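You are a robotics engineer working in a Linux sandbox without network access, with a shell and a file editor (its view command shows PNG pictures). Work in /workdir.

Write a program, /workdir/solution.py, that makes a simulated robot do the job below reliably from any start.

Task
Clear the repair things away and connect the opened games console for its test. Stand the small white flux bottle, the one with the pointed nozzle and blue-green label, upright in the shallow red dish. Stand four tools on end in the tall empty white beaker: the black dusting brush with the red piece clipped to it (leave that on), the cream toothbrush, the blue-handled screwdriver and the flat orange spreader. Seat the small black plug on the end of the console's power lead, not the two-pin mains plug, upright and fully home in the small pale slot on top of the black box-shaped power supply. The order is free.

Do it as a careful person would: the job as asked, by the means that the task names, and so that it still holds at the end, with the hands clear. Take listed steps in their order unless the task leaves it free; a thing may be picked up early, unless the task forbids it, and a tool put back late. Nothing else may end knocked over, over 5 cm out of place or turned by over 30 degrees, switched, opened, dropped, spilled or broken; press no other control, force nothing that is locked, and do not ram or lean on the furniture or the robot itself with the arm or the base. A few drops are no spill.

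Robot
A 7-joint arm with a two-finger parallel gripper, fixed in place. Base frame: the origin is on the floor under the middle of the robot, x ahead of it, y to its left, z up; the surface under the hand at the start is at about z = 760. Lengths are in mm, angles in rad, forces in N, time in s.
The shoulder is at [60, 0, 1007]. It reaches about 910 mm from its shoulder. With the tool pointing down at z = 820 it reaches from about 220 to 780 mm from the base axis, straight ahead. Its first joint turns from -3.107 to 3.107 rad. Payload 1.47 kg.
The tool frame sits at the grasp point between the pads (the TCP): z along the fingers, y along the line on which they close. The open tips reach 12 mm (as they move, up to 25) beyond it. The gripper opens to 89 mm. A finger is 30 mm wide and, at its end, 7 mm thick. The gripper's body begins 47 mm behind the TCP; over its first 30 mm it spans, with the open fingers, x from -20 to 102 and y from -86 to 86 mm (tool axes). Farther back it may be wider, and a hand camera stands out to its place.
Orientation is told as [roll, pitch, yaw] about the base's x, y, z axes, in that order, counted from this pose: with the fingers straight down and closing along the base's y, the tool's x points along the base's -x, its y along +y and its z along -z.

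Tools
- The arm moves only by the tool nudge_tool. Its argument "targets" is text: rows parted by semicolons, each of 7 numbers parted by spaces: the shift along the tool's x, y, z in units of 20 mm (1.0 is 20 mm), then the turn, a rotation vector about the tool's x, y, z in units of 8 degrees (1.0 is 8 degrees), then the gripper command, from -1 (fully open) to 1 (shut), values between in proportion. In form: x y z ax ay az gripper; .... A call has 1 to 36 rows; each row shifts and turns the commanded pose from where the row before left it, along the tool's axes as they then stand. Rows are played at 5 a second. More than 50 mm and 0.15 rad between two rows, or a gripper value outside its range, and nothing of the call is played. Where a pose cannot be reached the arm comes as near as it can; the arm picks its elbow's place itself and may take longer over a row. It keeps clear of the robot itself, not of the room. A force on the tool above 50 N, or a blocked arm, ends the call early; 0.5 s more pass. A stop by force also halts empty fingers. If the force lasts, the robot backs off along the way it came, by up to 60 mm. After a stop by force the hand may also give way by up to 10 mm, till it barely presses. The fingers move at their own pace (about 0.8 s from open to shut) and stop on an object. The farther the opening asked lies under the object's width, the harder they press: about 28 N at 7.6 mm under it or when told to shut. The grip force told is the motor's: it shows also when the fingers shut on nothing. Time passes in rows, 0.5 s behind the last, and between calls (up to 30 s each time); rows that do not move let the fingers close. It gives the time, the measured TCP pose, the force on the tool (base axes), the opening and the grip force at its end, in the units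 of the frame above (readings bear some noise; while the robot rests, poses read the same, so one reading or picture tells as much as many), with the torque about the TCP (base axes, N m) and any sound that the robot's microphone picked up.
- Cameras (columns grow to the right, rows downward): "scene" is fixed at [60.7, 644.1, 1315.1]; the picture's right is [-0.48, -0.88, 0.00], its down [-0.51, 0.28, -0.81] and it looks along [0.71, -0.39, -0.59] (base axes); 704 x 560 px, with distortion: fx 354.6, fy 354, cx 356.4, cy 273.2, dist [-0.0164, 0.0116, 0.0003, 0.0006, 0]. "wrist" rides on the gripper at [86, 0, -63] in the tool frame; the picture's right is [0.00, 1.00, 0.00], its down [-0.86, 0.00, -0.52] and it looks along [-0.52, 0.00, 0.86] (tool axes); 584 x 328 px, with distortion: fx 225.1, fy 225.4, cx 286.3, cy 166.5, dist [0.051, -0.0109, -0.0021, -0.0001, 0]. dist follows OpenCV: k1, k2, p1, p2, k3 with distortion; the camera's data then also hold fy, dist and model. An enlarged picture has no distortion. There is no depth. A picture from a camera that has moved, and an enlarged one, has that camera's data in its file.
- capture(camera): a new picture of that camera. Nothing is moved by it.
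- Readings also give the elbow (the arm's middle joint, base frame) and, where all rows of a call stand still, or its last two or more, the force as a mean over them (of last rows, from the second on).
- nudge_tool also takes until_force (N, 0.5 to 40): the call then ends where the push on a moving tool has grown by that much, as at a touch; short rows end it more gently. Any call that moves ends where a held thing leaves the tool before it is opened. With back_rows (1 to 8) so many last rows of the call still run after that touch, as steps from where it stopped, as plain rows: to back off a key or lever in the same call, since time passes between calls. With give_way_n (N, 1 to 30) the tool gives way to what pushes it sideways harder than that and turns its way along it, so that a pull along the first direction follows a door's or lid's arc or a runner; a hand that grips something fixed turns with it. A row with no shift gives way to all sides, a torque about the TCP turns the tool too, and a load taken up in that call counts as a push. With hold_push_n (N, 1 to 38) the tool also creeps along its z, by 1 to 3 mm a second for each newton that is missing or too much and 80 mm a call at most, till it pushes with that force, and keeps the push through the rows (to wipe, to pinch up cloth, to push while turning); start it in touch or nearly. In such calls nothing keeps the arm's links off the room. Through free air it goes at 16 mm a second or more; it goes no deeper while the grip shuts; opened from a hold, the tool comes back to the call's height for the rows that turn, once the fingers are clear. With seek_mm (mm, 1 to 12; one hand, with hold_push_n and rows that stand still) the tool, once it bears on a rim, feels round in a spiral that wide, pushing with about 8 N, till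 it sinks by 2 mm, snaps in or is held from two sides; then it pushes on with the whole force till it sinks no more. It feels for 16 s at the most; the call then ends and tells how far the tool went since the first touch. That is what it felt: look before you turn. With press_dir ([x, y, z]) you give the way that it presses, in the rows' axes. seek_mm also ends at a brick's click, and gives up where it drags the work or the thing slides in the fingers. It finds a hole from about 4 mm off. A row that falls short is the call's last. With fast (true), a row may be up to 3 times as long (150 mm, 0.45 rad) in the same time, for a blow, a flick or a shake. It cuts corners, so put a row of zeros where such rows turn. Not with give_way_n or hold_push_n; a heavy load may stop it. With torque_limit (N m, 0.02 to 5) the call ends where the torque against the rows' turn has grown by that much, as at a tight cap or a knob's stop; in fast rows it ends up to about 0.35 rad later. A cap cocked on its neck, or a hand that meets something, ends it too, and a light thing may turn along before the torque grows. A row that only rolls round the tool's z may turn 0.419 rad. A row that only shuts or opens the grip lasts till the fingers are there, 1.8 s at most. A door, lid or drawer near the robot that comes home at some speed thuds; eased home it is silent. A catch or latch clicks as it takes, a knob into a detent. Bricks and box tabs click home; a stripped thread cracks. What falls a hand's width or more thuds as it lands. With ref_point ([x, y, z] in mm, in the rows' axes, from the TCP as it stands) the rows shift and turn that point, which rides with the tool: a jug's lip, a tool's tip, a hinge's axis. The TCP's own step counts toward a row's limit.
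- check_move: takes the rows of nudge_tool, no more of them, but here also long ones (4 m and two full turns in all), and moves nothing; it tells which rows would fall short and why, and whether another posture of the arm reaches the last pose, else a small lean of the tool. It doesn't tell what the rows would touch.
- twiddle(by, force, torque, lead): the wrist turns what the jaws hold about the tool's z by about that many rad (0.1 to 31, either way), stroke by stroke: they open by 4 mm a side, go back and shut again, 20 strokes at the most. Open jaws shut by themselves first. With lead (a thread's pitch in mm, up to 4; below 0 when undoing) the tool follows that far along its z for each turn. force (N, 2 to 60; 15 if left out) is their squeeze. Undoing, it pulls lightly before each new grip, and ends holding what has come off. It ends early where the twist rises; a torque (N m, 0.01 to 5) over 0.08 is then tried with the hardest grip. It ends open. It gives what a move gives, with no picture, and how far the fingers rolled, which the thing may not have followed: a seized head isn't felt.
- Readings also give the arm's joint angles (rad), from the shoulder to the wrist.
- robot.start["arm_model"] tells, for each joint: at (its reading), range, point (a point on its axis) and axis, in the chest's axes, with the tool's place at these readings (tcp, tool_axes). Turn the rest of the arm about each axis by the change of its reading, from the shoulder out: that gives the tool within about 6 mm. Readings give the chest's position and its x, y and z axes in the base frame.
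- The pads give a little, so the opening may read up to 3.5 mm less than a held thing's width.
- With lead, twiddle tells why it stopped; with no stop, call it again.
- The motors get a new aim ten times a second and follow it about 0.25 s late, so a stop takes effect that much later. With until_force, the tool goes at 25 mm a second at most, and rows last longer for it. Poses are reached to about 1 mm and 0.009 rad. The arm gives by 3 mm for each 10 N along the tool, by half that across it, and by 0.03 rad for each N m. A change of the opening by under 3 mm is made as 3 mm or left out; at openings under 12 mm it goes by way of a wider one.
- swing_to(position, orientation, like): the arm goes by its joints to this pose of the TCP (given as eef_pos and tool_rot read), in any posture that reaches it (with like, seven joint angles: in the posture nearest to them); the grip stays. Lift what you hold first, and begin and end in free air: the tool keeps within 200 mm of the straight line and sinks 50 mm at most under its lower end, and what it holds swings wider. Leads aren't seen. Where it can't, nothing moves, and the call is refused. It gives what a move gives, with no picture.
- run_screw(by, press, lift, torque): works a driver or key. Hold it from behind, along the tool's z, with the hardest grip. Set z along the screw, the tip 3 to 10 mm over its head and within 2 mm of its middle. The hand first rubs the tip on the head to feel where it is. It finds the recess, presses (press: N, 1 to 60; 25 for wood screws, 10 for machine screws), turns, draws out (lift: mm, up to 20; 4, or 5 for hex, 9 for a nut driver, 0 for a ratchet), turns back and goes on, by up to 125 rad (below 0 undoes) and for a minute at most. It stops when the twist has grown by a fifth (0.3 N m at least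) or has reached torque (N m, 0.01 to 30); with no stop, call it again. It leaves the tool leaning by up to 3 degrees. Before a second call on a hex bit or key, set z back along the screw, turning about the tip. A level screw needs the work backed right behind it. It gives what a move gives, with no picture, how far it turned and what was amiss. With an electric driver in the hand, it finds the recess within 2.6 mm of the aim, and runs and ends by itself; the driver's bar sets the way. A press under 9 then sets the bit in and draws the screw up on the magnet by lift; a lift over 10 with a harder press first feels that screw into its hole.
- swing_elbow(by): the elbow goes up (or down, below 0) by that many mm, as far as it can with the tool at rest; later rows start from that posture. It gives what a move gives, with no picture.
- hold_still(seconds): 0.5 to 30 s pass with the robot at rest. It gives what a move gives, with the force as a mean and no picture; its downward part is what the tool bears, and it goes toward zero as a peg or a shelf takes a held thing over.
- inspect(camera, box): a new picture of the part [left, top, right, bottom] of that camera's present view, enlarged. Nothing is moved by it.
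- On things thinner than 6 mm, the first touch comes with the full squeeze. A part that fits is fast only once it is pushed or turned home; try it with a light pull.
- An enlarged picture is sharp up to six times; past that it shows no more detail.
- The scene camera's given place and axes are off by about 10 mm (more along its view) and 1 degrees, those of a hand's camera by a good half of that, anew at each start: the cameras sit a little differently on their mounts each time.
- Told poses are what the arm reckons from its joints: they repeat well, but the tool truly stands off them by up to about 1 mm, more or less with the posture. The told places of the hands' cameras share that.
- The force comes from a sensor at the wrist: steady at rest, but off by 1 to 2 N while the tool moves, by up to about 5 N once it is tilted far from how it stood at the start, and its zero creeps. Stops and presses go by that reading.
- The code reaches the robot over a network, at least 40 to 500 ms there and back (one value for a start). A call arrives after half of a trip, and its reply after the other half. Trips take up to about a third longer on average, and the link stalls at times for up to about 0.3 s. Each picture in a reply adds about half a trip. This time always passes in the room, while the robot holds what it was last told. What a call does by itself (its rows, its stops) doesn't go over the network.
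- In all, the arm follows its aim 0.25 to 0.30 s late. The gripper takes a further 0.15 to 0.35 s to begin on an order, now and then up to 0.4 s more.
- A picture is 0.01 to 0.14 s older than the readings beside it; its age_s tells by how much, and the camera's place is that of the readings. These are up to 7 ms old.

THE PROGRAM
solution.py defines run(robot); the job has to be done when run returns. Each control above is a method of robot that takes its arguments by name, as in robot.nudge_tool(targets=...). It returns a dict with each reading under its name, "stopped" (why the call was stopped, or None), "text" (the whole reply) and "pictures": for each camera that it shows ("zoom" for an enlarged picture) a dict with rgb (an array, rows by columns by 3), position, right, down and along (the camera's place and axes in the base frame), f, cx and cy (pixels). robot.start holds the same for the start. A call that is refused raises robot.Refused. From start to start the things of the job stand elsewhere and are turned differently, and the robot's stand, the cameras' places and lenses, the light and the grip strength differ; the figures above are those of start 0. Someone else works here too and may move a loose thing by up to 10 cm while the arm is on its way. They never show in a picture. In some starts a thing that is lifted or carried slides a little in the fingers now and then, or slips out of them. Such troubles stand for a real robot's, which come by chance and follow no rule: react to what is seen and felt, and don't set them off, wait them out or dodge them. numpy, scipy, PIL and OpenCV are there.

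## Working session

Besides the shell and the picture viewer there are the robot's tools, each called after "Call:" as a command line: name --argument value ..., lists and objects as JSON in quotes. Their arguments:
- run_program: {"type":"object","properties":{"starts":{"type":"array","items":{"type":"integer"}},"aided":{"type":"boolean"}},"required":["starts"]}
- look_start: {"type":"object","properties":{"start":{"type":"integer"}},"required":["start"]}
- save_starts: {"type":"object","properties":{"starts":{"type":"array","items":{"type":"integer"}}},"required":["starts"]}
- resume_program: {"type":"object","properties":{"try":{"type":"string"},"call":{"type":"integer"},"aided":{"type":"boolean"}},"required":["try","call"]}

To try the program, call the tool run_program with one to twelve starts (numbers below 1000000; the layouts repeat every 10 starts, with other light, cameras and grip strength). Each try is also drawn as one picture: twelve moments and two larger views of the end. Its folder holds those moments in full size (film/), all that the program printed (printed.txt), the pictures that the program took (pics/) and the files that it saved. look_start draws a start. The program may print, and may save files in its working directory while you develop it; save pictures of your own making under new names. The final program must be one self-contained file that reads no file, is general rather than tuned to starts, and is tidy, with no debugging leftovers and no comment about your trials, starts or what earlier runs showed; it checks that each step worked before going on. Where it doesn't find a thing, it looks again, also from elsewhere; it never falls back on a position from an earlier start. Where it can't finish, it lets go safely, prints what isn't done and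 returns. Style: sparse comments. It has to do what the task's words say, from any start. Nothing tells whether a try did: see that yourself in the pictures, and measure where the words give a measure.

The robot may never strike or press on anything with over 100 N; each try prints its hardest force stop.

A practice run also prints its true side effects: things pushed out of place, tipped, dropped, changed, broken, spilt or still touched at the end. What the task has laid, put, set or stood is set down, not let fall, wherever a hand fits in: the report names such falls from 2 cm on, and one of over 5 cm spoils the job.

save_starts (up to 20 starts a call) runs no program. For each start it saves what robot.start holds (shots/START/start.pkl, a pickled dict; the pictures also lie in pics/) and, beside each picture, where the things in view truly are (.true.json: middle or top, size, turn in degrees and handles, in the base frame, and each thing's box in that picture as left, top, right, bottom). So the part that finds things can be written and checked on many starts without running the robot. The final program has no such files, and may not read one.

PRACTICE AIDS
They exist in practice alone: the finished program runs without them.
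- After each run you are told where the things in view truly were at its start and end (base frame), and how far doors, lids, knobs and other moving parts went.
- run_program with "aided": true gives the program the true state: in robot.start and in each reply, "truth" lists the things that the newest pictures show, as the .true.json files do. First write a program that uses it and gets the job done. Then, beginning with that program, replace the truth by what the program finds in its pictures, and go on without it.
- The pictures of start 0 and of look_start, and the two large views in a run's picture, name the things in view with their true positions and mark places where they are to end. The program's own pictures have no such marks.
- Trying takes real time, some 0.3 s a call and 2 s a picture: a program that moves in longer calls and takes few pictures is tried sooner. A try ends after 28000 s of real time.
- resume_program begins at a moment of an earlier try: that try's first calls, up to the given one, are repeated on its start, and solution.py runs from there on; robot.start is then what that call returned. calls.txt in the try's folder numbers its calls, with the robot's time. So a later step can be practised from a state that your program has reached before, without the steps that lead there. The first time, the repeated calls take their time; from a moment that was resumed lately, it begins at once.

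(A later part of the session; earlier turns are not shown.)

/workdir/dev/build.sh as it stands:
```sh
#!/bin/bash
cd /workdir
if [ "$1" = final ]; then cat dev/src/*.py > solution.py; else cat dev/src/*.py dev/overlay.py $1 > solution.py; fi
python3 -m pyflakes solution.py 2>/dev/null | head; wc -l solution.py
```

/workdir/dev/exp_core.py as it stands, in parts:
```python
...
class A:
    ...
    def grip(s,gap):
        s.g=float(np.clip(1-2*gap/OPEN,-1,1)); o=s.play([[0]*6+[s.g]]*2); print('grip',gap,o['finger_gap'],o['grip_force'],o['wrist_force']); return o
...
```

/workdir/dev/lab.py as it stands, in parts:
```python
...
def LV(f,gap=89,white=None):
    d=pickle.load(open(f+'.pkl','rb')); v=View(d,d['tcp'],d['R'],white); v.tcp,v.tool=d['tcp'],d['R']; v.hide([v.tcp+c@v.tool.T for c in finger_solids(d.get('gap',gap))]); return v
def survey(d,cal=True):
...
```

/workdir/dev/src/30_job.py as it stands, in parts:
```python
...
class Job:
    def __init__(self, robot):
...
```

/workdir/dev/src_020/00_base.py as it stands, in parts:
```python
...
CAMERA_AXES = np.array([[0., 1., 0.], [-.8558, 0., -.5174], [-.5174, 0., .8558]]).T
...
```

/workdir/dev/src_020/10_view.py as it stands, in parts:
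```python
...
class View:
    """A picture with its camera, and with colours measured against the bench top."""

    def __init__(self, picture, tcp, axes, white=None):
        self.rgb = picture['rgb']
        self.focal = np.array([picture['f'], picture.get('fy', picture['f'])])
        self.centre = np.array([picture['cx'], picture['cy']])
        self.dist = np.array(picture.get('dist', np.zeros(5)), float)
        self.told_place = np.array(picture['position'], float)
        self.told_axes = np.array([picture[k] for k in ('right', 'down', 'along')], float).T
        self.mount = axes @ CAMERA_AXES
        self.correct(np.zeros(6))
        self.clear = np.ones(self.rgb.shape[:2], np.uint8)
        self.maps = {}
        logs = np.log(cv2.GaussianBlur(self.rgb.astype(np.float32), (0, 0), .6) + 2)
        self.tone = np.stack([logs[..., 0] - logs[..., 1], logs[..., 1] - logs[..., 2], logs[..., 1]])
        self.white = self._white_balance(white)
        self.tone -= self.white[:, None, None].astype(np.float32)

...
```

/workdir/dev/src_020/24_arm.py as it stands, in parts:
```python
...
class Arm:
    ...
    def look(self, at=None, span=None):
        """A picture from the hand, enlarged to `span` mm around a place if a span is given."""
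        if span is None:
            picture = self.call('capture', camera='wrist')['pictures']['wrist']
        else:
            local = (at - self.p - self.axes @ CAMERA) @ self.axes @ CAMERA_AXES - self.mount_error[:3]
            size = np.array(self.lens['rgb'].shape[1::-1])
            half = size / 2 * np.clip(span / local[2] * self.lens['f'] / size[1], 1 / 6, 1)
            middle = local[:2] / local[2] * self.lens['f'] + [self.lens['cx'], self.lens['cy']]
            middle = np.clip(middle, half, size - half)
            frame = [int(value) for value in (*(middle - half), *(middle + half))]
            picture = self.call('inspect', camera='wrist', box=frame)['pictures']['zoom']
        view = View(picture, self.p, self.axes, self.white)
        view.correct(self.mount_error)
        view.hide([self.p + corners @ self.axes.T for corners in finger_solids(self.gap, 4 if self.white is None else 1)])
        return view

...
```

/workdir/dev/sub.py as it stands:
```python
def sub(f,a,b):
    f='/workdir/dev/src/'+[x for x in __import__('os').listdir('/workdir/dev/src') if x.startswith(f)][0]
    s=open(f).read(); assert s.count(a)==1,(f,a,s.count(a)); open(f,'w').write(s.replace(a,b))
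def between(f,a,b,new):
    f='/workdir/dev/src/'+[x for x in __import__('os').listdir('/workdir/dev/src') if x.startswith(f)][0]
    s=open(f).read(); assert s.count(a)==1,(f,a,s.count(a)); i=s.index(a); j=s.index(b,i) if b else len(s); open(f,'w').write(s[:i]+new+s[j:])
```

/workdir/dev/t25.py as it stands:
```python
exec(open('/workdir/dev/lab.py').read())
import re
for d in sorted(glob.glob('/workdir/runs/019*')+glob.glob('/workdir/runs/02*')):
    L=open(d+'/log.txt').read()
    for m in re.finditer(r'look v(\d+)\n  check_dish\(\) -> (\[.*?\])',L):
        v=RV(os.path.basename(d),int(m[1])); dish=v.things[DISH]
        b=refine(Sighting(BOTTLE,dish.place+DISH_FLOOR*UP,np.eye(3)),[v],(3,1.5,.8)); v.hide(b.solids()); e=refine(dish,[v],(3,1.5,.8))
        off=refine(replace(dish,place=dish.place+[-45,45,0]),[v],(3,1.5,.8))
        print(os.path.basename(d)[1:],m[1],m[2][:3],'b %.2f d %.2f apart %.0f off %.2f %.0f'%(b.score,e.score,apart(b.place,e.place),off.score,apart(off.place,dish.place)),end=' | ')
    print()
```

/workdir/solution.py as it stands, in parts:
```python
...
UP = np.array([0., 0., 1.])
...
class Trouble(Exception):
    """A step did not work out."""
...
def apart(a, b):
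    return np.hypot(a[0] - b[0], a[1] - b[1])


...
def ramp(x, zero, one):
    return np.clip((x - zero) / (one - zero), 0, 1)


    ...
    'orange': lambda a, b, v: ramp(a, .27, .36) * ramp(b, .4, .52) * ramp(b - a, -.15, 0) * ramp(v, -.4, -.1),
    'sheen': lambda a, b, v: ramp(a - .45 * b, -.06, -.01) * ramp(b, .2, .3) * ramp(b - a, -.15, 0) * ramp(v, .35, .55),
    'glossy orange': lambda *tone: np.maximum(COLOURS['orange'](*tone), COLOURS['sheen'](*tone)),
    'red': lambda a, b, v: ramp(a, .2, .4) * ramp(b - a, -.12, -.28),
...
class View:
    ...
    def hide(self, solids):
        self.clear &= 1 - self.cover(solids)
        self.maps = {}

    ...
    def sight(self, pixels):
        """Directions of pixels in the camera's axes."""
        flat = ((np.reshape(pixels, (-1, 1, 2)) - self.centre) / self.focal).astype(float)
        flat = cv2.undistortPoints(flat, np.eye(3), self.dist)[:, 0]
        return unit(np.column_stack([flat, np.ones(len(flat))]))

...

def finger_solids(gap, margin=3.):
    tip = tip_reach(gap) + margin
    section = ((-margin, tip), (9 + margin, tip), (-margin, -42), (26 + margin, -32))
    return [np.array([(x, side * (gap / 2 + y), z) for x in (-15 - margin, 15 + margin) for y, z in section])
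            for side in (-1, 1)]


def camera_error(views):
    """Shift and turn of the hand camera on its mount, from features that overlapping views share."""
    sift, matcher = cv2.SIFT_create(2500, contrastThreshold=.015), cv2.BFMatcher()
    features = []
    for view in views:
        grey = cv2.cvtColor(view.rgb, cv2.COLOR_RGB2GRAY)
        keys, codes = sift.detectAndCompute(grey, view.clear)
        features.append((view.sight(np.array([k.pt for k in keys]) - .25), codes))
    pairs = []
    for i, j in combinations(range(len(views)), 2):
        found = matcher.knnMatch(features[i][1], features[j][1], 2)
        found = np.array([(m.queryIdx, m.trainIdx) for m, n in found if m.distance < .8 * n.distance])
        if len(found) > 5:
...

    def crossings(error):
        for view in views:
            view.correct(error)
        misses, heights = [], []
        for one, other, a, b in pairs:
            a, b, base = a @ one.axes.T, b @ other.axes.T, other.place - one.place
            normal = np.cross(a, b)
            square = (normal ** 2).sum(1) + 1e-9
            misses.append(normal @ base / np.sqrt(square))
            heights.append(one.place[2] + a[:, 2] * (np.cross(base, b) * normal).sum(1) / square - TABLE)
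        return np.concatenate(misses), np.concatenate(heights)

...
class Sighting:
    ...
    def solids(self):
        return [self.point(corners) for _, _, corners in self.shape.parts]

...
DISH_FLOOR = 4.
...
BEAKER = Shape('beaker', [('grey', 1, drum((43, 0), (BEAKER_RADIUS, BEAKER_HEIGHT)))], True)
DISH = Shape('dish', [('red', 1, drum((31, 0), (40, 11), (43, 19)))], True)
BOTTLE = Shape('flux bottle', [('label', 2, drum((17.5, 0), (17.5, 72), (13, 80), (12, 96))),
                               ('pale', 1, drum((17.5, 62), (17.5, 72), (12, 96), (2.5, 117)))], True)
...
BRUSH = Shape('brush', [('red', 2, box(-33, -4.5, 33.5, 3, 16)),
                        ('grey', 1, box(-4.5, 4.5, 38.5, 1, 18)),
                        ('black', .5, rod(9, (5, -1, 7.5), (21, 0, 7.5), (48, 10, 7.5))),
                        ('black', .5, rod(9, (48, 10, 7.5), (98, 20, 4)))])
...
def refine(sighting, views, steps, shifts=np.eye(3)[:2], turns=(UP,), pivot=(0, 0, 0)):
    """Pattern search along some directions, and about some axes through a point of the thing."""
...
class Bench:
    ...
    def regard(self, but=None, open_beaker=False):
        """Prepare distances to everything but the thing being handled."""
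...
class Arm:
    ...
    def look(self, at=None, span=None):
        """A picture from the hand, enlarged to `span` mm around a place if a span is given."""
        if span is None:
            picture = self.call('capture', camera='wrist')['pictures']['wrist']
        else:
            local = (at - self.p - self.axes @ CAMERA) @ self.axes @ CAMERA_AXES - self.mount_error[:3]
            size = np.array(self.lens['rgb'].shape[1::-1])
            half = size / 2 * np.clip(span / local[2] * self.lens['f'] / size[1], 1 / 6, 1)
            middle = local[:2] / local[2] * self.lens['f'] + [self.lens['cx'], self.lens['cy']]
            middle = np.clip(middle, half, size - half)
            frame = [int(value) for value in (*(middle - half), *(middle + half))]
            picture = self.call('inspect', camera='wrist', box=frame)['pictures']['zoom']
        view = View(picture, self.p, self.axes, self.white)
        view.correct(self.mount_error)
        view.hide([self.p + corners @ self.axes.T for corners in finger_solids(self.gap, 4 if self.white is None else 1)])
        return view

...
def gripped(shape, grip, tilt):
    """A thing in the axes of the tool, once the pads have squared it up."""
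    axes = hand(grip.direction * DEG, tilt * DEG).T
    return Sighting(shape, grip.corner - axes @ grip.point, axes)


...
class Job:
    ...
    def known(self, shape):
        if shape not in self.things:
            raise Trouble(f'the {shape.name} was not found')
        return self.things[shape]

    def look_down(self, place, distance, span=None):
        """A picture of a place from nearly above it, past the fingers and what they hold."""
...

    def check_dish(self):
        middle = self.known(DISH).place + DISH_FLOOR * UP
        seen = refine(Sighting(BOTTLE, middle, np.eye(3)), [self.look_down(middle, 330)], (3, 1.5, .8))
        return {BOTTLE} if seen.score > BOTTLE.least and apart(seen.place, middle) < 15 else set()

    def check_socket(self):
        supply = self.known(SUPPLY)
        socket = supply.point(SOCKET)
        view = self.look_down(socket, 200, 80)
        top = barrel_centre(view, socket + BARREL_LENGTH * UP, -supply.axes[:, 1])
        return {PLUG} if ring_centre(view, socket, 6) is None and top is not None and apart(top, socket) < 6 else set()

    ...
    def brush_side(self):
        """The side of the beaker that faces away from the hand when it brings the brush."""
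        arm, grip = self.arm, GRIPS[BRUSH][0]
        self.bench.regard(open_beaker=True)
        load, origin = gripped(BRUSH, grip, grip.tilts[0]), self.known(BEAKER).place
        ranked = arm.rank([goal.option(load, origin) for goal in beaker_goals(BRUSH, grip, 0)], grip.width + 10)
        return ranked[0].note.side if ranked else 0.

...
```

```bash
cd /workdir; cat > /tmp/e.py <<'EOF'
exec(open('/workdir/dev/sub.py').read())
between('30','    def check_dish(self):','    def check_socket(self):','''    def check_dish(self):
        middle = self.known(DISH).place + DISH_FLOOR * UP
        view = self.look_down(middle, 330)
        bottle = refine(Sighting(BOTTLE, middle, np.eye(3)), [view], (3, 1.5, .8))
        view.hide(bottle.solids())
        dish = refine(self.things[DISH], [view], (3, 1.5, .8))
        both_show = bottle.score > BOTTLE.least and dish.score > DISH.least
        return {BOTTLE} if both_show and apart(bottle.place, dish.place) < 15 else set()

''')
sub('30','''        self.bench.regard(open_beaker=True)
        load, origin = gripped(BRUSH, grip, grip.tilts[0]), self.known(BEAKER).place
''','''        load, origin = gripped(BRUSH, grip, grip.tilts[0]), self.known(BEAKER).place
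        self.bench.regard(open_beaker=True)
''')
between('10','    features = []\n','    def crossings(error):','''    features, pairs = [], []
    for view in views:
        keys, codes = sift.detectAndCompute(cv2.cvtColor(view.rgb, cv2.COLOR_RGB2GRAY), view.clear)
        if len(keys) > 5:
            features.append((view, view.sight(np.array([key.pt for key in keys]) - .25), codes))
    for (one, rays, codes), (other, other_rays, other_codes) in combinations(features, 2):
        found = matcher.knnMatch(codes, other_codes, 2)
        found = np.array([(m.queryIdx, m.trainIdx) for m, n in found if m.distance < .8 * n.distance])
        if len(found) > 5:
            pairs.append((one, other, rays[found[:, 0]], other_rays[found[:, 1]]))
    if not pairs:
        raise Trouble('the pictures of the bench have nothing in common')

''')
sub('10',"""    'sheen': lambda a, b, v: ramp(a - .45 * b, -.06, -.01) * ramp(b, .2, .3) * ramp(b - a, -.15, 0) * ramp(v, .35, .55),
""","""    'sheen': lambda a, b, v: (ramp(a - .45 * b, -.06, -.01) * ramp(b, .2, .3) * ramp(b - a, -.15, 0)
                              * ramp(v, .35, .55)),
""")
sub('24',"""        view.hide([self.p + corners @ self.axes.T for corners in finger_solids(self.gap, 4 if self.white is None else 1)])
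""","""        fingers = finger_solids(self.gap, margin=4 if self.white is None else 1)
        view.hide([self.p + corners @ self.axes.T for corners in fingers])
""")
sub('10',"def finger_solids(gap, margin=3.):","def finger_solids(gap, margin):")
EOF
python3 /tmp/e.py; sed -i 's/finger_solids(d.get(.gap.,gap))/finger_solids(d.get("gap",gap),3)/' dev/lab.py; dev/build.sh final; awk 'length>120{print FILENAME": "FNR": "length}' solution.py; python3 -c "import pyflakes" ; python3 - <<'EOF'
import ast,re,collections
s=open('/workdir/solution.py').read(); t=ast.parse(s)
words=collections.Counter(re.findall(r'[A-Za-z_]\w*',s))
for n in ast.walk(t):
    names=[]
    if isinstance(n,(ast.FunctionDef,ast.ClassDef)): names=[n.name]
    elif isinstance(n,ast.Name) and isinstance(n.ctx,ast.Store): names=[n.id]
    elif isinstance(n,ast.Attribute) and isinstance(n.ctx,ast.Store): names=[n.attr]
    elif isinstance(n,ast.alias): names=[(n.asname or n.name).split('.')[-1]]
    elif isinstance(n,ast.arg): names=[n.arg]
    for x in names:
        if words[x]<2: print('unused',x)
for f in ast.walk(t):
    if isinstance(f,ast.FunctionDef):
        st={n.id for n in ast.walk(f) if isinstance(n,ast.Name) and isinstance(n.ctx,ast.Store)}|{a.arg for a in f.args.args}
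        ld={n.id for n in ast.walk(f) if isinstance(n,ast.Name) and isinstance(n.ctx,ast.Load)}
        if st-ld-{'_','self'}: print(f.name,st-ld-{'_','self'})
EOF
grep -n "#" solution.py
```

```text
1443 solution.py
__init__ {'tcp'}
82:# ---------------------------------------------------------------- pictures
95:# Colour classes over log(red / green), log(green / blue) and log brightness relative to the bench.
259:# ---------------------------------------------------------------- things
494:# ---------------------------------------------------------------- room on the bench
580:# ---------------------------------------------------------------- arm
879:# ---------------------------------------------------------------- grips and goals
1001:# ---------------------------------------------------------------- the job
1003:# Azimuth, radius and height of the camera, the side it looks from and the tilt of the hand.
1029:    # looking
1175:    # handling
1328:    # steps
1359:        # An early touch may be the dish's rim, so it only counts after a second look at the dish.Traceback (most recent call last):
  File "<string>", line 1, in <module>
    import pyflakes
ModuleNotFoundError: No module named 'pyflakes'
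```

```bash
cd /workdir; cat > /tmp/e.py <<'EOF'
exec(open('/workdir/dev/sub.py').read())
sub('10',"def __init__(self, picture, tcp, axes, white=None):","def __init__(self, picture, tool_axes, white=None):")
sub('10',"self.mount = axes @ CAMERA_AXES","self.mount = tool_axes @ CAMERA_AXES")
sub('24',"View(picture, self.p, self.axes, self.white)","View(picture, self.axes, self.white)")
EOF
python3 /tmp/e.py; sed -i "s/View(d,d\['tcp'\],d\['R'\]/View(d,d['R']/g" dev/lab.py; dev/build.sh final; python3 -c "import solution"; python3 dev/t25.py | head -1
```

```text
1443 solution.py
19_start40 29 [fl b 0.91 d 0.96 apart 2 off 0.03 53 | 19_start40 52 [fl b 0.88 d 0.95 apart 2 off 0.02 57 | 19_start40 105 [fl b 0.87 d 0.96 apart 2 off 0.03 48 | 
```

Call:
run_program --starts '[60,61,62,63,64,65,66,67,68,69]'

```text
start 60: the program ran to its end; ended at 384 s after 234 calls; force stops 0; side effects: none; picture: runs/023_start60/film.png
truly, at the start (base frame, mm): flux bottle middle [560.0, 663.0, 803.0], turned -145.0 degrees; screw dish top [740.0, 110.0, 764.0], turned -90.0 degrees; dusting brush middle [868.0, 241.0, 769.0], turned -81.0 degrees; water beaker middle [460.0, 138.0, 825.0], turned -8.0 degrees; toothbrush middle [349.0, 53.0, 767.0], turned -104.0 degrees; torx screwdriver middle [401.0, 537.0, 767.0], turned -45.0 degrees; paste spreader middle [378.0, 388.0, 764.0], turned -8.0 degrees; console lead plug middle [738.0, 277.0, 771.0], turned -89.0 degrees; console power supply middle [610.0, 255.0, 784.0], turned 180.0 degrees; soldering iron lead middle [580.0, -6.0, 769.0]; soldering station power key middle [690.0, 28.0, 846.0], slid to -0.0 (shut 0.0, open 2.0)
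truly, at the end (base frame, mm): flux bottle middle [739.0, 112.0, 807.0], turned 124.0 degrees; screw dish top [740.0, 110.0, 764.0], turned -90.0 degrees; dusting brush middle [453.0, 148.0, 832.0], turned 42.0 degrees; water beaker middle [462.0, 138.0, 825.0], turned -9.0 degrees; toothbrush middle [434.0, 157.0, 856.0], turned -177.0 degrees; paste spreader middle [473.0, 143.0, 816.0], turned -77.0 degrees; console lead plug middle [671.0, 263.0, 818.0], turned -94.0 degrees; console power supply middle [610.0, 255.0, 784.0], turned -180.0 degrees; flux bottle nozzle cap middle [739.0, 112.0, 861.0], turned 124.0 degrees; soldering station power key middle [690.0, 28.0, 846.0], slid to -0.0 (shut 0.0, open 2.0); temperature dial middle [732.0, -24.0, 853.0], turned to -120.0 degrees (shut -120.0, open 120.0); soldering station middle [720.0, 0.0, 802.0], turned -90.0 degrees; screw dish middle [740.0, 110.0, 770.0], turned -90.0 degrees; practice board middle [655.0, 155.0, 770.0], turned -90.0 degrees; soldering iron middle [707.0, -115.0, 800.0], turned 0.0 degrees; soldering iron lead middle [580.0, -6.0, 769.0]
truly, parts that move: soldering station power key slides from 0 (shut) to 2 (open) mm: -0 at the start, -0 to -0 on the way, -0 at the end; brass wool slides from 0 (shut) to 12 (open) mm: -0 at the start, -0 to -0 on the way, -0 at the end; temperature dial turns from -120 (shut) to 120 (open) degrees: -120 at the start, -120 to -120 on the way, -120 at the end; 12 V key slides from 0 (shut) to 2 (open) mm: -0 at the start, -0 to -0 on the way, -0 at the end; cooling fan rotor turns from 0 (shut) to 360 (open) degrees: -0 at the start, -0.1 to -0 on the way, -0.1 at the end; resistor box lid turns from 0 (shut) to 105 (open) degrees: -0 at the start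, -0 to -0 on the way, -0 at the end; near box latch turns from 0 (shut) to 90 (open) degrees: -0 at the start, -0 to -0 on the way, -0 at the end
Trouble: the brush slipped out of the fingers.
All done.

start 61: the program ran to its end; ended at 596 s after 355 calls; force stops 0; side effects: none; picture: runs/023_start61/film.png
truly, at the start (base frame, mm): flux bottle middle [543.0, 535.0, 803.0], turned -104.0 degrees; screw dish top [690.0, -90.0, 764.0], turned -90.0 degrees; dusting brush middle [818.0, 41.0, 769.0], turned -81.0 degrees; water beaker middle [402.0, -281.0, 825.0], turned 127.0 degrees; toothbrush middle [318.0, 20.0, 767.0], turned 154.0 degrees; torx screwdriver middle [447.0, 290.0, 767.0], turned -109.0 degrees; paste spreader middle [394.0, -136.0, 764.0], turned 18.0 degrees; console lead plug middle [688.0, 77.0, 771.0], turned -89.0 degrees; console power supply middle [560.0, 55.0, 784.0], turned 180.0 degrees; 12 V key middle [520.0, 58.0, 810.0], slid to -0.0 (shut 0.0, open 2.0); soldering station power key middle [640.0, -172.0, 846.0], slid to -0.0 (shut 0.0, open 2.0); soldering iron lead middle [530.0, -206.0, 769.0]; temperature dial middle [682.0, -224.0, 853.0], turned to -120.0 degrees (shut -120.0, open 120.0)
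truly, at the end (base frame, mm): flux bottle middle [690.0, -91.0, 807.0], turned -173.0 degrees; screw dish top [690.0, -90.0, 764.0], turned -90.0 degrees; dusting brush middle [401.0, -279.0, 826.0], turned -39.0 degrees; water beaker middle [402.0, -281.0, 825.0], turned 127.0 degrees; toothbrush middle [395.0, -250.0, 853.0], turned -50.0 degrees; torx screwdriver middle [383.0, -295.0, 828.0], turned 72.0 degrees; console lead plug middle [621.0, 63.0, 818.0], turned -94.0 degrees; console power supply middle [560.0, 55.0, 784.0], turned -180.0 degrees; flux bottle nozzle cap middle [690.0, -91.0, 861.0], turned -173.0 degrees; soldering station power key middle [640.0, -172.0, 846.0], slid to -0.0 (shut 0.0, open 2.0); temperature dial middle [682.0, -224.0, 853.0], turned to -120.0 degrees (shut -120.0, open 120.0); soldering station middle [670.0, -200.0, 802.0], turned -90.0 degrees; screw dish middle [690.0, -90.0, 770.0], turned -90.0 degrees; practice board middle [605.0, -45.0, 770.0], turned -90.0 degrees; 12 V key middle [520.0, 58.0, 810.0], slid to -0.0 (shut 0.0, open 2.0); soldering iron lead middle [530.0, -206.0, 769.0]
truly, parts that move: 12 V key slides from 0 (shut) to 2 (open) mm: -0 at the start, -0 to -0 on the way, -0 at the end; soldering station power key slides from 0 (shut) to 2 (open) mm: -0 at the start, -0 to -0 on the way, -0 at the end; temperature dial turns from -120 (shut) to 120 (open) degrees: -120 at the start, -120 to -120 on the way, -120 at the end; brass wool slides from 0 (shut) to 12 (open) mm: -0 at the start, -0 to -0 on the way, -0 at the end; cooling fan rotor turns from 0 (shut) to 360 (open) degrees: -0 at the start, -0.1 to -0 on the way, -0.1 at the end; resistor box lid turns from 0 (shut) to 105 (open) degrees: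 -0 at the start, -0 to -0 on the way, -0 at the end; near box latch turns from 0 (shut) to 90 (open) degrees: -0 at the start, -0 to -0 on the way, -0 at the end
Trouble: the screwdriver slipped out of the fingers.
Trouble: the brush slipped out of the fingers.
Trouble: the flux bottle slipped out of the fingers.
Trouble: the toothbrush slipped out of the fingers.
All done.

start 62: the program ran to its end; ended at 333 s after 221 calls; force stops 0; side effects: none; picture: runs/023_start62/film.png
truly, at the start (base frame, mm): flux bottle middle [373.0, 487.0, 803.0], turned -122.0 degrees; screw dish top [740.0, 60.0, 764.0], turned -90.0 degrees; dusting brush middle [868.0, 191.0, 769.0], turned -81.0 degrees; water beaker middle [358.0, -92.0, 825.0], turned -53.0 degrees; toothbrush middle [410.0, 155.0, 767.0], turned -90.0 degrees; torx screwdriver middle [373.0, 607.0, 767.0], turned 110.0 degrees; paste spreader middle [301.0, 346.0, 764.0], turned -87.0 degrees; console lead plug middle [738.0, 227.0, 771.0], turned -89.0 degrees; console power supply middle [610.0, 205.0, 784.0], turned 180.0 degrees
truly, at the end (base frame, mm): flux bottle middle [740.0, 61.0, 807.0], turned -117.0 degrees; screw dish top [740.0, 60.0, 764.0], turned -90.0 degrees; dusting brush middle [362.0, -94.0, 826.0], turned -172.0 degrees; water beaker middle [358.0, -92.0, 825.0], turned -53.0 degrees; toothbrush middle [369.0, -127.0, 857.0], turned 106.0 degrees; console lead plug middle [671.0, 214.0, 818.0], turned -95.0 degrees; console power supply middle [610.0, 205.0, 784.0], turned -180.0 degrees; flux bottle nozzle cap middle [740.0, 61.0, 861.0], turned -117.0 degrees; soldering station power key middle [690.0, -22.0, 846.0], slid to -0.0 (shut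 0.0, open 2.0); temperature dial middle [732.0, -74.0, 853.0], turned to -120.0 degrees (shut -120.0, open 120.0); soldering station middle [720.0, -50.0, 802.0], turned -90.0 degrees; practice board middle [655.0, 105.0, 770.0], turned -90.0 degrees; screw dish middle [740.0, 60.0, 770.0], turned -90.0 degrees; 12 V key middle [570.0, 208.0, 810.0], slid to -0.0 (shut 0.0, open 2.0); soldering iron lead middle [580.0, -56.0, 769.0]; power brick cord middle [745.0, 265.0, 791.0]
truly, parts that move: resistor box lid turns from 0 (shut) to 105 (open) degrees: -0 at the start, -0 to -0 on the way, -0 at the end; 12 V key slides from 0 (shut) to 2 (open) mm: -0 at the start, -0 to -0 on the way, -0 at the end; cooling fan rotor turns from 0 (shut) to 360 (open) degrees: -0 at the start, -0.1 to -0 on the way, -0.1 at the end; soldering station power key slides from 0 (shut) to 2 (open) mm: -0 at the start, -0 to -0 on the way, -0 at the end; temperature dial turns from -120 (shut) to 120 (open) degrees: -120 at the start, -120 to -120 on the way, -120 at the end; brass wool slides from 0 (shut) to 12 (open) mm: -0 at the start, -0 to -0 on the way, -0 at the end; near box latch turns from 0 (shut) to 90 (open) degrees: -0 at the start, -0 to -0 on the way, -0 at the end
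All done.

start 63: the program ran to its end; ended at 331 s after 200 calls; force stops 0; side effects: none; picture: runs/023_start63/film.png
truly, at the start (base frame, mm): flux bottle middle [442.0, 741.0, 803.0], turned -156.0 degrees; screw dish top [690.0, 110.0, 764.0], turned -90.0 degrees; dusting brush middle [818.0, 241.0, 769.0], turned -81.0 degrees; water beaker middle [364.0, -119.0, 825.0], turned -103.0 degrees; toothbrush middle [366.0, 493.0, 767.0], turned 37.0 degrees; torx screwdriver middle [406.0, 348.0, 767.0], turned -75.0 degrees; paste spreader middle [289.0, 133.0, 764.0], turned -111.0 degrees; console lead plug middle [688.0, 277.0, 771.0], turned -89.0 degrees; console power supply middle [560.0, 255.0, 784.0], turned 180.0 degrees; alcohol bottle cap middle [524.0, 472.0, 924.0], turned -89.0 degrees; isopropyl alcohol bottle middle [524.0, 472.0, 844.0], turned -89.0 degrees; 12 V key middle [520.0, 258.0, 810.0], slid to -0.0 (shut 0.0, open 2.0)
truly, at the end (base frame, mm): flux bottle middle [689.0, 111.0, 807.0], turned 127.0 degrees; screw dish top [690.0, 110.0, 764.0], turned -90.0 degrees; dusting brush middle [369.0, -123.0, 826.0], turned -176.0 degrees; water beaker middle [365.0, -121.0, 825.0], turned -100.0 degrees; toothbrush middle [375.0, -158.0, 857.0], turned 103.0 degrees; torx screwdriver middle [364.0, -100.0, 827.0], turned -120.0 degrees; console lead plug middle [621.0, 263.0, 818.0], turned -95.0 degrees; console power supply middle [560.0, 255.0, 784.0], turned 180.0 degrees; flux bottle nozzle cap middle [689.0, 111.0, 861.0], turned 127.0 degrees; soldering station power key middle [640.0, 28.0, 846.0], slid to -0.0 (shut 0.0, open 2.0); temperature dial middle [682.0, -24.0, 853.0], turned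 to -120.0 degrees (shut -120.0, open 120.0); soldering station middle [670.0, 0.0, 802.0], turned -90.0 degrees; practice board middle [605.0, 155.0, 770.0], turned -90.0 degrees; screw dish middle [690.0, 110.0, 770.0], turned -90.0 degrees; 12 V key middle [520.0, 258.0, 810.0], slid to -0.0 (shut 0.0, open 2.0); soldering iron lead middle [530.0, -6.0, 769.0]
truly, parts that move: 12 V key slides from 0 (shut) to 2 (open) mm: -0 at the start, -0 to -0 on the way, -0 at the end; resistor box lid turns from 0 (shut) to 105 (open) degrees: -0 at the start, -0 to -0 on the way, -0 at the end; cooling fan rotor turns from 0 (shut) to 360 (open) degrees: -0 at the start, -0.2 to -0 on the way, -0.2 at the end; soldering station power key slides from 0 (shut) to 2 (open) mm: -0 at the start, -0 to -0 on the way, -0 at the end; temperature dial turns from -120 (shut) to 120 (open) degrees: -120 at the start, -120 to -120 on the way, -120 at the end; fume extractor key slides from 0 (shut) to 2 (open) mm: -0 at the start, -0 to -0 on the way, -0 at the end; brass wool slides from 0 (shut) to 12 (open) mm: -0 at the start, -0 to -0 on the way, -0 at the end; near box latch turns from 0 (shut) to 90 (open) degrees: -0 at the start, -0 to -0 on the way, -0 at the end
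All done.

start 64: the program ran to its end; ended at 382 s after 231 calls; force stops 0; side effects: none; picture: runs/023_start64/film.png
truly, at the start (base frame, mm): flux bottle middle [505.0, 557.0, 803.0], turned 111.0 degrees; screw dish top [690.0, 110.0, 764.0], turned -90.0 degrees; dusting brush middle [818.0, 241.0, 769.0], turned -81.0 degrees; water beaker middle [371.0, 43.0, 825.0], turned 10.0 degrees; toothbrush middle [309.0, 340.0, 767.0], turned 162.0 degrees; torx screwdriver middle [420.0, 539.0, 767.0], turned -53.0 degrees; paste spreader middle [257.0, 131.0, 764.0], turned 79.0 degrees; console lead plug middle [688.0, 277.0, 771.0], turned -89.0 degrees; console power supply middle [560.0, 255.0, 784.0], turned 180.0 degrees; alcohol bottle cap middle [524.0, 472.0, 924.0], turned -89.0 degrees
truly, at the end (base frame, mm): flux bottle middle [688.0, 112.0, 807.0], turned 51.0 degrees; screw dish top [690.0, 110.0, 764.0], turned -90.0 degrees; dusting brush middle [376.0, 43.0, 826.0], turned -141.0 degrees; water beaker middle [371.0, 43.0, 825.0], turned 10.0 degrees; toothbrush middle [400.0, 20.0, 857.0], turned 150.0 degrees; torx screwdriver middle [352.0, 57.0, 828.0], turned -56.0 degrees; console lead plug middle [621.0, 263.0, 818.0], turned -94.0 degrees; console power supply middle [560.0, 255.0, 784.0], turned 180.0 degrees; flux bottle nozzle cap middle [688.0, 112.0, 861.0], turned 51.0 degrees; soldering station power key middle [640.0, 28.0, 846.0], slid to -0.0 (shut 0.0, open 2.0); temperature dial middle [682.0, -24.0, 853.0], turned to -120.0 degrees (shut -120.0, open 120.0); soldering station middle [670.0, 0.0, 802.0], turned -90.0 degrees; screw dish middle [690.0, 110.0, 770.0], turned -90.0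 degrees; practice board middle [605.0, 155.0, 770.0], turned -90.0 degrees; soldering iron lead middle [530.0, -6.0, 769.0]; soldering iron middle [657.0, -115.0, 800.0], turned 0.0 degrees
truly, parts that move: 12 V key slides from 0 (shut) to 2 (open) mm: -0 at the start, -0 to -0 on the way, -0 at the end; resistor box lid turns from 0 (shut) to 105 (open) degrees: -0 at the start, -0 to -0 on the way, -0 at the end; cooling fan rotor turns from 0 (shut) to 360 (open) degrees: -0 at the start, -0.2 to -0 on the way, -0.2 at the end; soldering station power key slides from 0 (shut) to 2 (open) mm: -0 at the start, -0 to -0 on the way, -0 at the end; fume extractor key slides from 0 (shut) to 2 (open) mm: -0 at the start, -0 to -0 on the way, -0 at the end; temperature dial turns from -120 (shut) to 120 (open) degrees: -120 at the start, -120 to -120 on the way, -120 at the end; brass wool slides from 0 (shut) to 12 (open) mm: -0 at the start, -0 to -0 on the way, -0 at the end; near box latch turns from 0 (shut) to 90 (open) degrees: -0 at the start, -0 to -0 on the way, -0 at the end
All done.

start 65: the program ran to its end; ended at 392 s after 233 calls; force stops 0; side effects: none; picture: runs/023_start65/film.png
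truly, at the start (base frame, mm): flux bottle middle [425.0, 401.0, 803.0], turned 120.0 degrees; screw dish top [690.0, 160.0, 764.0], turned -90.0 degrees; dusting brush middle [818.0, 291.0, 769.0], turned -81.0 degrees; water beaker middle [329.0, -84.0, 825.0], turned 106.0 degrees; toothbrush middle [313.0, 612.0, 767.0], turned 141.0 degrees; torx screwdriver middle [381.0, 760.0, 767.0], turned 145.0 degrees; paste spreader middle [298.0, 420.0, 764.0], turned -122.0 degrees; console lead plug middle [688.0, 327.0, 771.0], turned -89.0 degrees; console power supply middle [560.0, 305.0, 784.0], turned 180.0 degrees; flux bottle nozzle cap middle [425.0, 401.0, 857.0], turned 120.0 degrees; alcohol bottle cap middle [524.0, 522.0, 924.0], turned -89.0 degrees
truly, at the end (base frame, mm): flux bottle middle [690.0, 161.0, 807.0], turned 135.0 degrees; screw dish top [690.0, 160.0, 764.0], turned -90.0 degrees; dusting brush middle [328.0, -79.0, 832.0], turned -34.0 degrees; water beaker middle [331.0, -87.0, 825.0], turned 107.0 degrees; toothbrush middle [348.0, -53.0, 857.0], turned -115.0 degrees; console lead plug middle [621.0, 313.0, 818.0], turned -94.0 degrees; console power supply middle [560.0, 305.0, 784.0], turned -180.0 degrees; flux bottle nozzle cap middle [690.0, 161.0, 861.0], turned 135.0 degrees; soldering station power key middle [640.0, 78.0, 846.0], slid to -0.0 (shut 0.0, open 2.0); temperature dial middle [682.0, 26.0, 853.0], turned to -120.0 degrees (shut -120.0, open 120.0); soldering station middle [670.0, 50.0, 802.0], turned -90.0 degrees; screw dish middle [690.0, 160.0, 770.0], turned -90.0 degrees; practice board middle [605.0, 205.0, 770.0], turned -90.0 degrees; 12 V key middle [520.0, 308.0, 810.0], slid to -0.0 (shut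 0.0, open 2.0); soldering iron lead middle [530.0, 44.0, 769.0]; soldering iron middle [657.0, -65.0, 800.0], turned 0.0 degrees
truly, parts that move: 12 V key slides from 0 (shut) to 2 (open) mm: -0 at the start, -0 to -0 on the way, -0 at the end; resistor box lid turns from 0 (shut) to 105 (open) degrees: -0 at the start, -0 to -0 on the way, -0 at the end; cooling fan rotor turns from 0 (shut) to 360 (open) degrees: -0 at the start, -0 to -0 on the way, 0 at the end; soldering station power key slides from 0 (shut) to 2 (open) mm: -0 at the start, -0 to -0 on the way, -0 at the end; temperature dial turns from -120 (shut) to 120 (open) degrees: -120 at the start, -120 to -120 on the way, -120 at the end; fume extractor key slides from 0 (shut) to 2 (open) mm: -0 at the start, -0 to -0 on the way, -0 at the end; brass wool slides from 0 (shut) to 12 (open) mm: -0 at the start, -0 to -0 on the way, -0 at the end; near box latch turns from 0 (shut) to 90 (open) degrees: -0 at the start, -0 to -0 on the way, -0 at the end
All done.

start 66: the program ran to its end; ended at 708 s after 396 calls; force stops 0; side effects: none; picture: runs/023_start66/film.png
truly, at the start (base frame, mm): flux bottle middle [375.0, 545.0, 803.0], turned 111.0 degrees; screw dish top [690.0, 160.0, 764.0], turned -90.0 degrees; dusting brush middle [818.0, 291.0, 769.0], turned -81.0 degrees; water beaker middle [390.0, -61.0, 825.0], turned 47.0 degrees; toothbrush middle [285.0, 356.0, 767.0], turned 155.0 degrees; torx screwdriver middle [335.0, 715.0, 767.0], turned 142.0 degrees; paste spreader middle [411.0, 202.0, 764.0], turned 79.0 degrees; console lead plug middle [688.0, 327.0, 771.0], turned -89.0 degrees; console power supply middle [560.0, 305.0, 784.0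], turned 180.0 degrees; flux bottle nozzle cap middle [375.0, 545.0, 857.0], turned 111.0 degrees
truly, at the end (base frame, mm): flux bottle middle [691.0, 162.0, 807.0], turned 77.0 degrees; screw dish top [690.0, 160.0, 764.0], turned -90.0 degrees; dusting brush middle [502.0, 238.0, 801.0], turned -36.0 degrees; water beaker middle [390.0, -61.0, 825.0], turned 47.0 degrees; toothbrush middle [386.0, -31.0, 852.0], turned -67.0 degrees; torx screwdriver middle [400.0, -82.0, 828.0], turned 69.0 degrees; console lead plug middle [621.0, 313.0, 818.0], turned -94.0 degrees; console power supply middle [560.0, 305.0, 784.0], turned 180.0 degrees; flux bottle nozzle cap middle [691.0, 162.0, 861.0], turned 77.0 degrees; soldering station power key middle [640.0, 78.0, 846.0], slid to -0.0 (shut 0.0, open 2.0); temperature dial middle [682.0, 26.0, 853.0], turned to -120.0 degrees (shut -120.0, open 120.0); soldering station middle [670.0, 50.0, 802.0], turned -90.0 degrees; screw dish middle [690.0, 160.0, 770.0], turned -90.0 degrees; practice board middle [605.0, 205.0, 770.0], turned -90.0 degrees; soldering iron middle [657.0, -65.0, 800.0], turned 0.0 degrees; soldering iron lead middle [530.0, 44.0, 769.0]
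truly, parts that move: 12 V key slides from 0 (shut) to 2 (open) mm: -0 at the start, -0 to -0 on the way, -0 at the end; resistor box lid turns from 0 (shut) to 105 (open) degrees: -0 at the start, -0 to -0 on the way, -0 at the end; cooling fan rotor turns from 0 (shut) to 360 (open) degrees: -0 at the start, -0.2 to -0 on the way, -0.2 at the end; soldering station power key slides from 0 (shut) to 2 (open) mm: -0 at the start, -0 to -0 on the way, -0 at the end; temperature dial turns from -120 (shut) to 120 (open) degrees: -120 at the start, -120 to -120 on the way, -120 at the end; extractor rotor turns from 0 (shut) to 360 (open) degrees: -0.3 at the start, -0.3 to -0.3 on the way, -0.3 at the end; brass wool slides from 0 (shut) to 12 (open) mm: -0 at the start, -0 to -0 on the way, -0 at the end; near box latch turns from 0 (shut) to 90 (open) degrees: -0 at the start, -0 to -0 on the way, -0 at the end
Trouble: the brush slipped out of the fingers.
Trouble: the brush was not found.
Trouble: the brush was not found.
Trouble: the brush was not found.
Trouble: the brush was not found.
Trouble: the brush was not found.
Trouble: the brush was not found.
Trouble: the brush was not found.
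Not done: brush.

start 67: the program ran to its end; ended at 473 s after 291 calls; force stops 0; side effects: none; picture: runs/023_start67/film.png
truly, at the start (base frame, mm): flux bottle middle [420.0, 344.0, 803.0], turned -152.0 degrees; screw dish top [690.0, 60.0, 764.0], turned -90.0 degrees; dusting brush middle [818.0, 191.0, 769.0], turned -81.0 degrees; water beaker middle [394.0, -167.0, 825.0], turned 83.0 degrees; toothbrush middle [339.0, 367.0, 767.0], turned 105.0 degrees; torx screwdriver middle [368.0, 596.0, 767.0], turned -123.0 degrees; paste spreader middle [400.0, 185.0, 764.0], turned -92.0 degrees; console lead plug middle [688.0, 227.0, 771.0], turned -89.0 degrees; console power supply middle [560.0, 205.0, 784.0], turned 180.0 degrees; alcohol bottle cap middle [524.0, 422.0, 924.0], turned -88.0 degrees; flux bottle nozzle cap middle [420.0, 344.0, 857.0], turned -152.0 degrees; isopropyl alcohol bottle middle [524.0, 422.0, 844.0], turned -88.0 degrees
truly, at the end (base frame, mm): flux bottle middle [689.0, 61.0, 807.0], turned -167.0 degrees; screw dish top [690.0, 60.0, 764.0], turned -90.0 degrees; dusting brush middle [394.0, -163.0, 826.0], turned -71.0 degrees; water beaker middle [394.0, -167.0, 825.0], turned 83.0 degrees; toothbrush middle [430.0, -167.0, 856.0], turned -176.0 degrees; torx screwdriver middle [385.0, -188.0, 828.0], turned 32.0 degrees; paste spreader middle [369.0, -168.0, 826.0], turned 27.0 degrees; console lead plug middle [621.0, 213.0, 818.0], turned -94.0 degrees; console power supply middle [560.0, 205.0, 784.0], turned -180.0 degrees; flux bottle nozzle cap middle [689.0, 61.0, 861.0], turned -167.0 degrees; soldering station power key middle [640.0, -22.0, 846.0], slid to -0.0 (shut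 0.0, open 2.0); temperature dial middle [682.0, -74.0, 853.0], turned to -120.0 degrees (shut -120.0, open 120.0); soldering station middle [670.0, -50.0, 802.0], turned -90.0 degrees; screw dish middle [690.0, 60.0, 770.0], turned -90.0 degrees; practice board middle [605.0, 105.0, 770.0], turned -90.0 degrees; 12 V key middle [520.0, 208.0, 810.0], slid to -0.0 (shut 0.0, open 2.0)
truly, parts that move: 12 V key slides from 0 (shut) to 2 (open) mm: -0 at the start, -0 to -0 on the way, -0 at the end; resistor box lid turns from 0 (shut) to 105 (open) degrees: -0 at the start, -0 to -0 on the way, -0 at the end; cooling fan rotor turns from 0 (shut) to 360 (open) degrees: -0 at the start, -0.1 to -0 on the way, -0.1 at the end; soldering station power key slides from 0 (shut) to 2 (open) mm: -0 at the start, -0 to -0 on the way, -0 at the end; temperature dial turns from -120 (shut) to 120 (open) degrees: -120 at the start, -120 to -120 on the way, -120 at the end; brass wool slides from 0 (shut) to 12 (open) mm: -0 at the start, -0 to -0 on the way, -0 at the end; near box latch turns from 0 (shut) to 90 (open) degrees: -0 at the start, -0 to -0 on the way, -0 at the end
Trouble: the spreader slipped out of the fingers.
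All done.

start 68: the program ran to its end; ended at 428 s after 276 calls; force stops 0; side effects: none; picture: runs/023_start68/film.png
truly, at the start (base frame, mm): flux bottle middle [394.0, 472.0, 803.0], turned -59.0 degrees; screw dish top [690.0, 110.0, 764.0], turned -90.0 degrees; dusting brush middle [818.0, 241.0, 769.0], turned -81.0 degrees; water beaker middle [298.0, -4.0, 825.0], turned -169.0 degrees; toothbrush middle [286.0, 418.0, 767.0], turned 110.0 degrees; torx screwdriver middle [443.0, 699.0, 767.0], turned 49.0 degrees; paste spreader middle [331.0, 239.0, 764.0], turned -146.0 degrees; console lead plug middle [688.0, 277.0, 771.0], turned -89.0 degrees; console power supply middle [560.0, 255.0, 784.0], turned 180.0 degrees
truly, at the end (base frame, mm): flux bottle middle [689.0, 110.0, 807.0], turned -90.0 degrees; screw dish top [690.0, 110.0, 764.0], turned -90.0 degrees; dusting brush middle [303.0, -5.0, 827.0], turned -124.0 degrees; water beaker middle [298.0, -4.0, 825.0], turned -169.0 degrees; toothbrush middle [319.0, -14.0, 846.0], turned -160.0 degrees; console lead plug middle [621.0, 263.0, 818.0], turned -95.0 degrees; console power supply middle [560.0, 255.0, 784.0], turned -180.0 degrees; flux bottle nozzle cap middle [689.0, 110.0, 861.0], turned -90.0 degrees; soldering station power key middle [640.0, 28.0, 846.0], slid to -0.0 (shut 0.0, open 2.0); temperature dial middle [682.0, -24.0, 853.0], turned to -120.0 degrees (shut -120.0, open 120.0); soldering station middle [670.0, 0.0, 802.0], turned -90.0 degrees; screw dish middle [690.0, 110.0, 770.0], turned -90.0 degrees; practice board middle [605.0, 155.0, 770.0], turned -90.0 degrees; soldering iron lead middle [530.0, -6.0, 769.0]; 12 V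 key middle [520.0, 258.0, 810.0], slid to -0.0 (shut 0.0, open 2.0); soldering iron middle [657.0, -115.0, 800.0], turned 0.0 degrees
truly, parts that move: 12 V key slides from 0 (shut) to 2 (open) mm: -0 at the start, -0 to -0 on the way, -0 at the end; resistor box lid turns from 0 (shut) to 105 (open) degrees: -0 at the start, -0 to -0 on the way, -0 at the end; cooling fan rotor turns from 0 (shut) to 360 (open) degrees: -0 at the start, -0.1 to -0 on the way, -0.1 at the end; soldering station power key slides from 0 (shut) to 2 (open) mm: -0 at the start, -0 to -0 on the way, -0 at the end; temperature dial turns from -120 (shut) to 120 (open) degrees: -120 at the start, -120 to -120 on the way, -120 at the end; fume extractor key slides from 0 (shut) to 2 (open) mm: -0 at the start, -0 to -0 on the way, -0 at the end; brass wool slides from 0 (shut) to 12 (open) mm: -0 at the start, -0 to -0 on the way, -0 at the end; near box latch turns from 0 (shut) to 90 (open) degrees: -0 at the start, -0 to -0 on the way, -0 at the end
Trouble: the screwdriver slipped out of the fingers.
All done.

start 69: the program ran to its end; ended at 378 s after 232 calls; force stops 0; side effects: none; picture: runs/023_start69/film.png
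truly, at the start (base frame, mm): flux bottle middle [357.0, 640.0, 803.0], turned 113.0 degrees; screw dish top [690.0, 60.0, 764.0], turned -90.0 degrees; dusting brush middle [818.0, 191.0, 769.0], turned -81.0 degrees; water beaker middle [354.0, -125.0, 825.0], turned -86.0 degrees; toothbrush middle [268.0, 211.0, 767.0], turned -122.0 degrees; torx screwdriver middle [419.0, 496.0, 767.0], turned 132.0 degrees; paste spreader middle [308.0, 372.0, 764.0], turned 79.0 degrees; console lead plug middle [688.0, 227.0, 771.0], turned -89.0 degrees; console power supply middle [560.0, 205.0, 784.0], turned 180.0 degrees; 12 V key middle [520.0, 208.0, 810.0], slid to -0.0 (shut 0.0, open 2.0)
truly, at the end (base frame, mm): flux bottle middle [688.0, 62.0, 807.0], turned 39.0 degrees; screw dish top [690.0, 60.0, 764.0], turned -90.0 degrees; dusting brush middle [358.0, -132.0, 830.0], turned -130.0 degrees; water beaker middle [354.0, -125.0, 825.0], turned -86.0 degrees; toothbrush middle [345.0, -90.0, 857.0], turned -83.0 degrees; torx screwdriver middle [338.0, -135.0, 826.0], turned -9.0 degrees; paste spreader middle [330.0, -117.0, 827.0], turned 2.0 degrees; console lead plug middle [621.0, 213.0, 818.0], turned -95.0 degrees; console power supply middle [560.0, 205.0, 784.0], turned -180.0 degrees; flux bottle nozzle cap middle [688.0, 62.0, 861.0], turned 39.0 degrees; soldering station power key middle [640.0, -22.0, 846.0], slid to -0.0 (shut 0.0, open 2.0); temperature dial middle [682.0, -74.0, 853.0], turned to -120.0 degrees (shut -120.0, open 120.0); soldering station middle [670.0, -50.0, 802.0], turned -90.0 degrees; screw dish middle [690.0, 60.0, 770.0], turned -90.0 degrees; practice board middle [605.0, 105.0, 770.0], turned -90.0 degrees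; soldering iron middle [657.0, -165.0, 800.0], turned 0.0 degrees
truly, parts that move: 12 V key slides from 0 (shut) to 2 (open) mm: -0 at the start, -0 to -0 on the way, -0 at the end; resistor box lid turns from 0 (shut) to 105 (open) degrees: -0 at the start, -0 to -0 on the way, -0 at the end; cooling fan rotor turns from 0 (shut) to 360 (open) degrees: -0 at the start, -0.2 to -0 on the way, -0.2 at the end; soldering station power key slides from 0 (shut) to 2 (open) mm: -0 at the start, -0 to -0 on the way, -0 at the end; temperature dial turns from -120 (shut) to 120 (open) degrees: -120 at the start, -120 to -120 on the way, -120 at the end; brass wool slides from 0 (shut) to 12 (open) mm: -0 at the start, -0 to -0 on the way, -0 at the end; near box latch turns from 0 (shut) to 90 (open) degrees: -0 at the start, -0 to -0 on the way, -0 at the end
All done.
```

View /workdir/runs/023_start66/film.png

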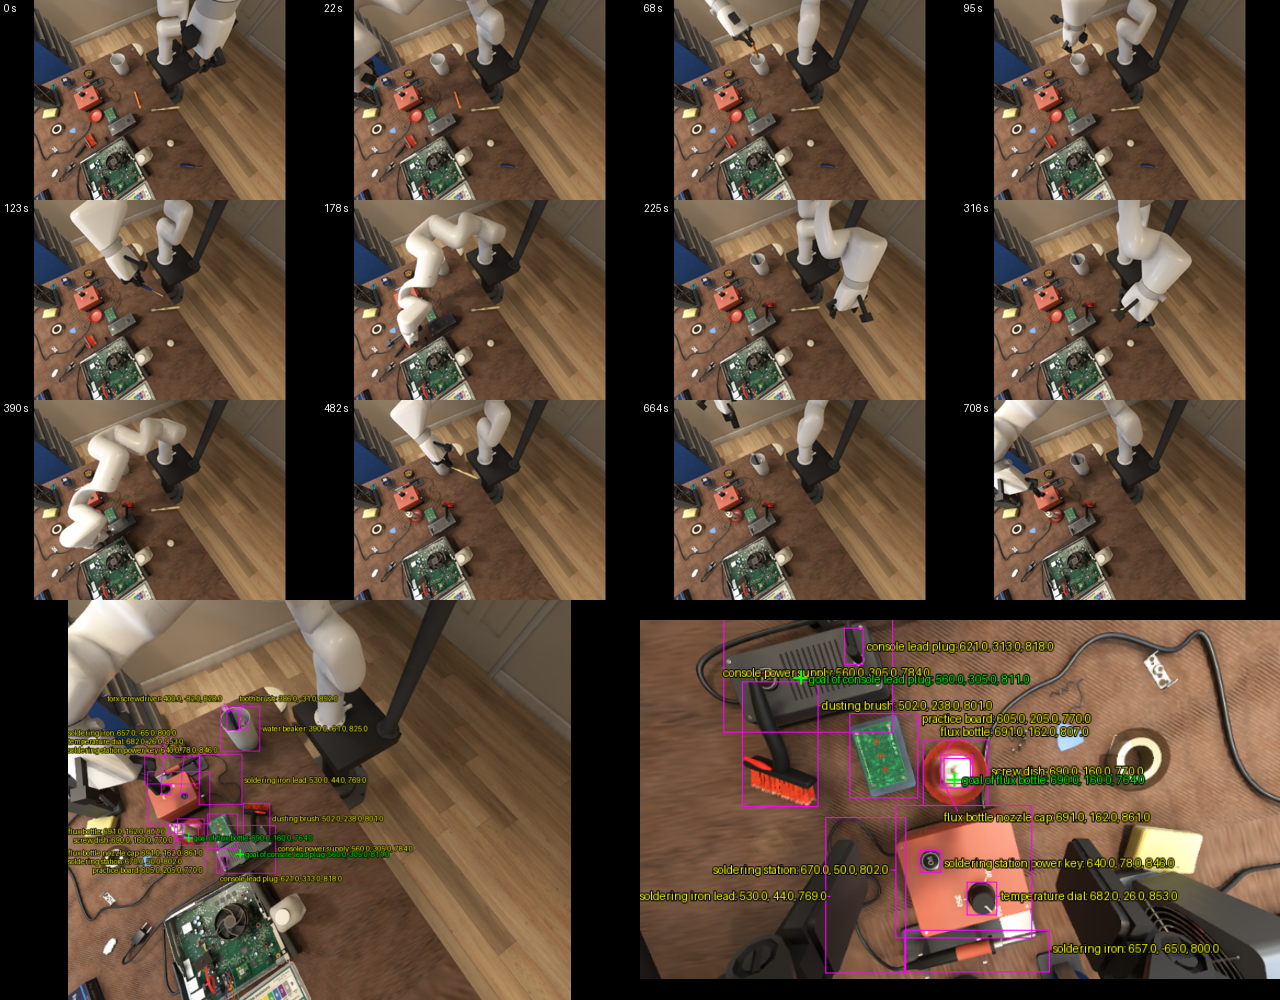

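```bash
cd /workdir; ls runs/023_start66 runs/023_start66/film; ls runs/023_start66/pics | wc -l; sed -n 85,125p runs/023_start66/calls.txt | cut -c1-170
```

```text
runs/023_start66:
calls.txt
film
film.png
pics
printed.txt
solution.py

runs/023_start66/film:
00_0s.png
01_22s.png
02_68s.png
03_95s.png
04_123s.png
05_178s.png
06_225s.png
07_316s.png
08_390s.png
09_482s.png
10_664s.png
11_708s.png
202
85 160.9 s capture
86 162.7 s nudge_tool
87 165.7 s swing_to
88 167.9 s swing_to
89 168.2 s check_move
90 168.6 s capture
91 170.3 s nudge_tool
92 173.4 s nudge_tool
93 175.7 s nudge_tool
94 177.8 s nudge_tool
95 178.1 s capture
96 180.3 s nudge_tool
97 182.3 s swing_to
98 187.1 s nudge_tool
99 189.3 s nudge_tool
100 191.9 s swing_to
101 192.2 s capture
102 193.7 s nudge_tool
103 195.8 s swing_to
104 197.6 s swing_to
105 197.9 s capture
106 200.9 s swing_to
107 202.9 s swing_to
108 203.3 s capture
109 206.2 s swing_to
110 208.7 s swing_to
111 209.0 s capture
112 211.4 s swing_to
113 213.6 s swing_to
114 213.9 s capture
115 216.6 s swing_to
116 219.5 s swing_to
117 219.8 s capture
118 221.6 s swing_to
119 223.1 s swing_to
120 223.4 s capture
121 225.4 s swing_to
122 227.3 s swing_to
123 227.7 s capture
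124 234.7 s swing_to
125 236.4 s swing_to
```

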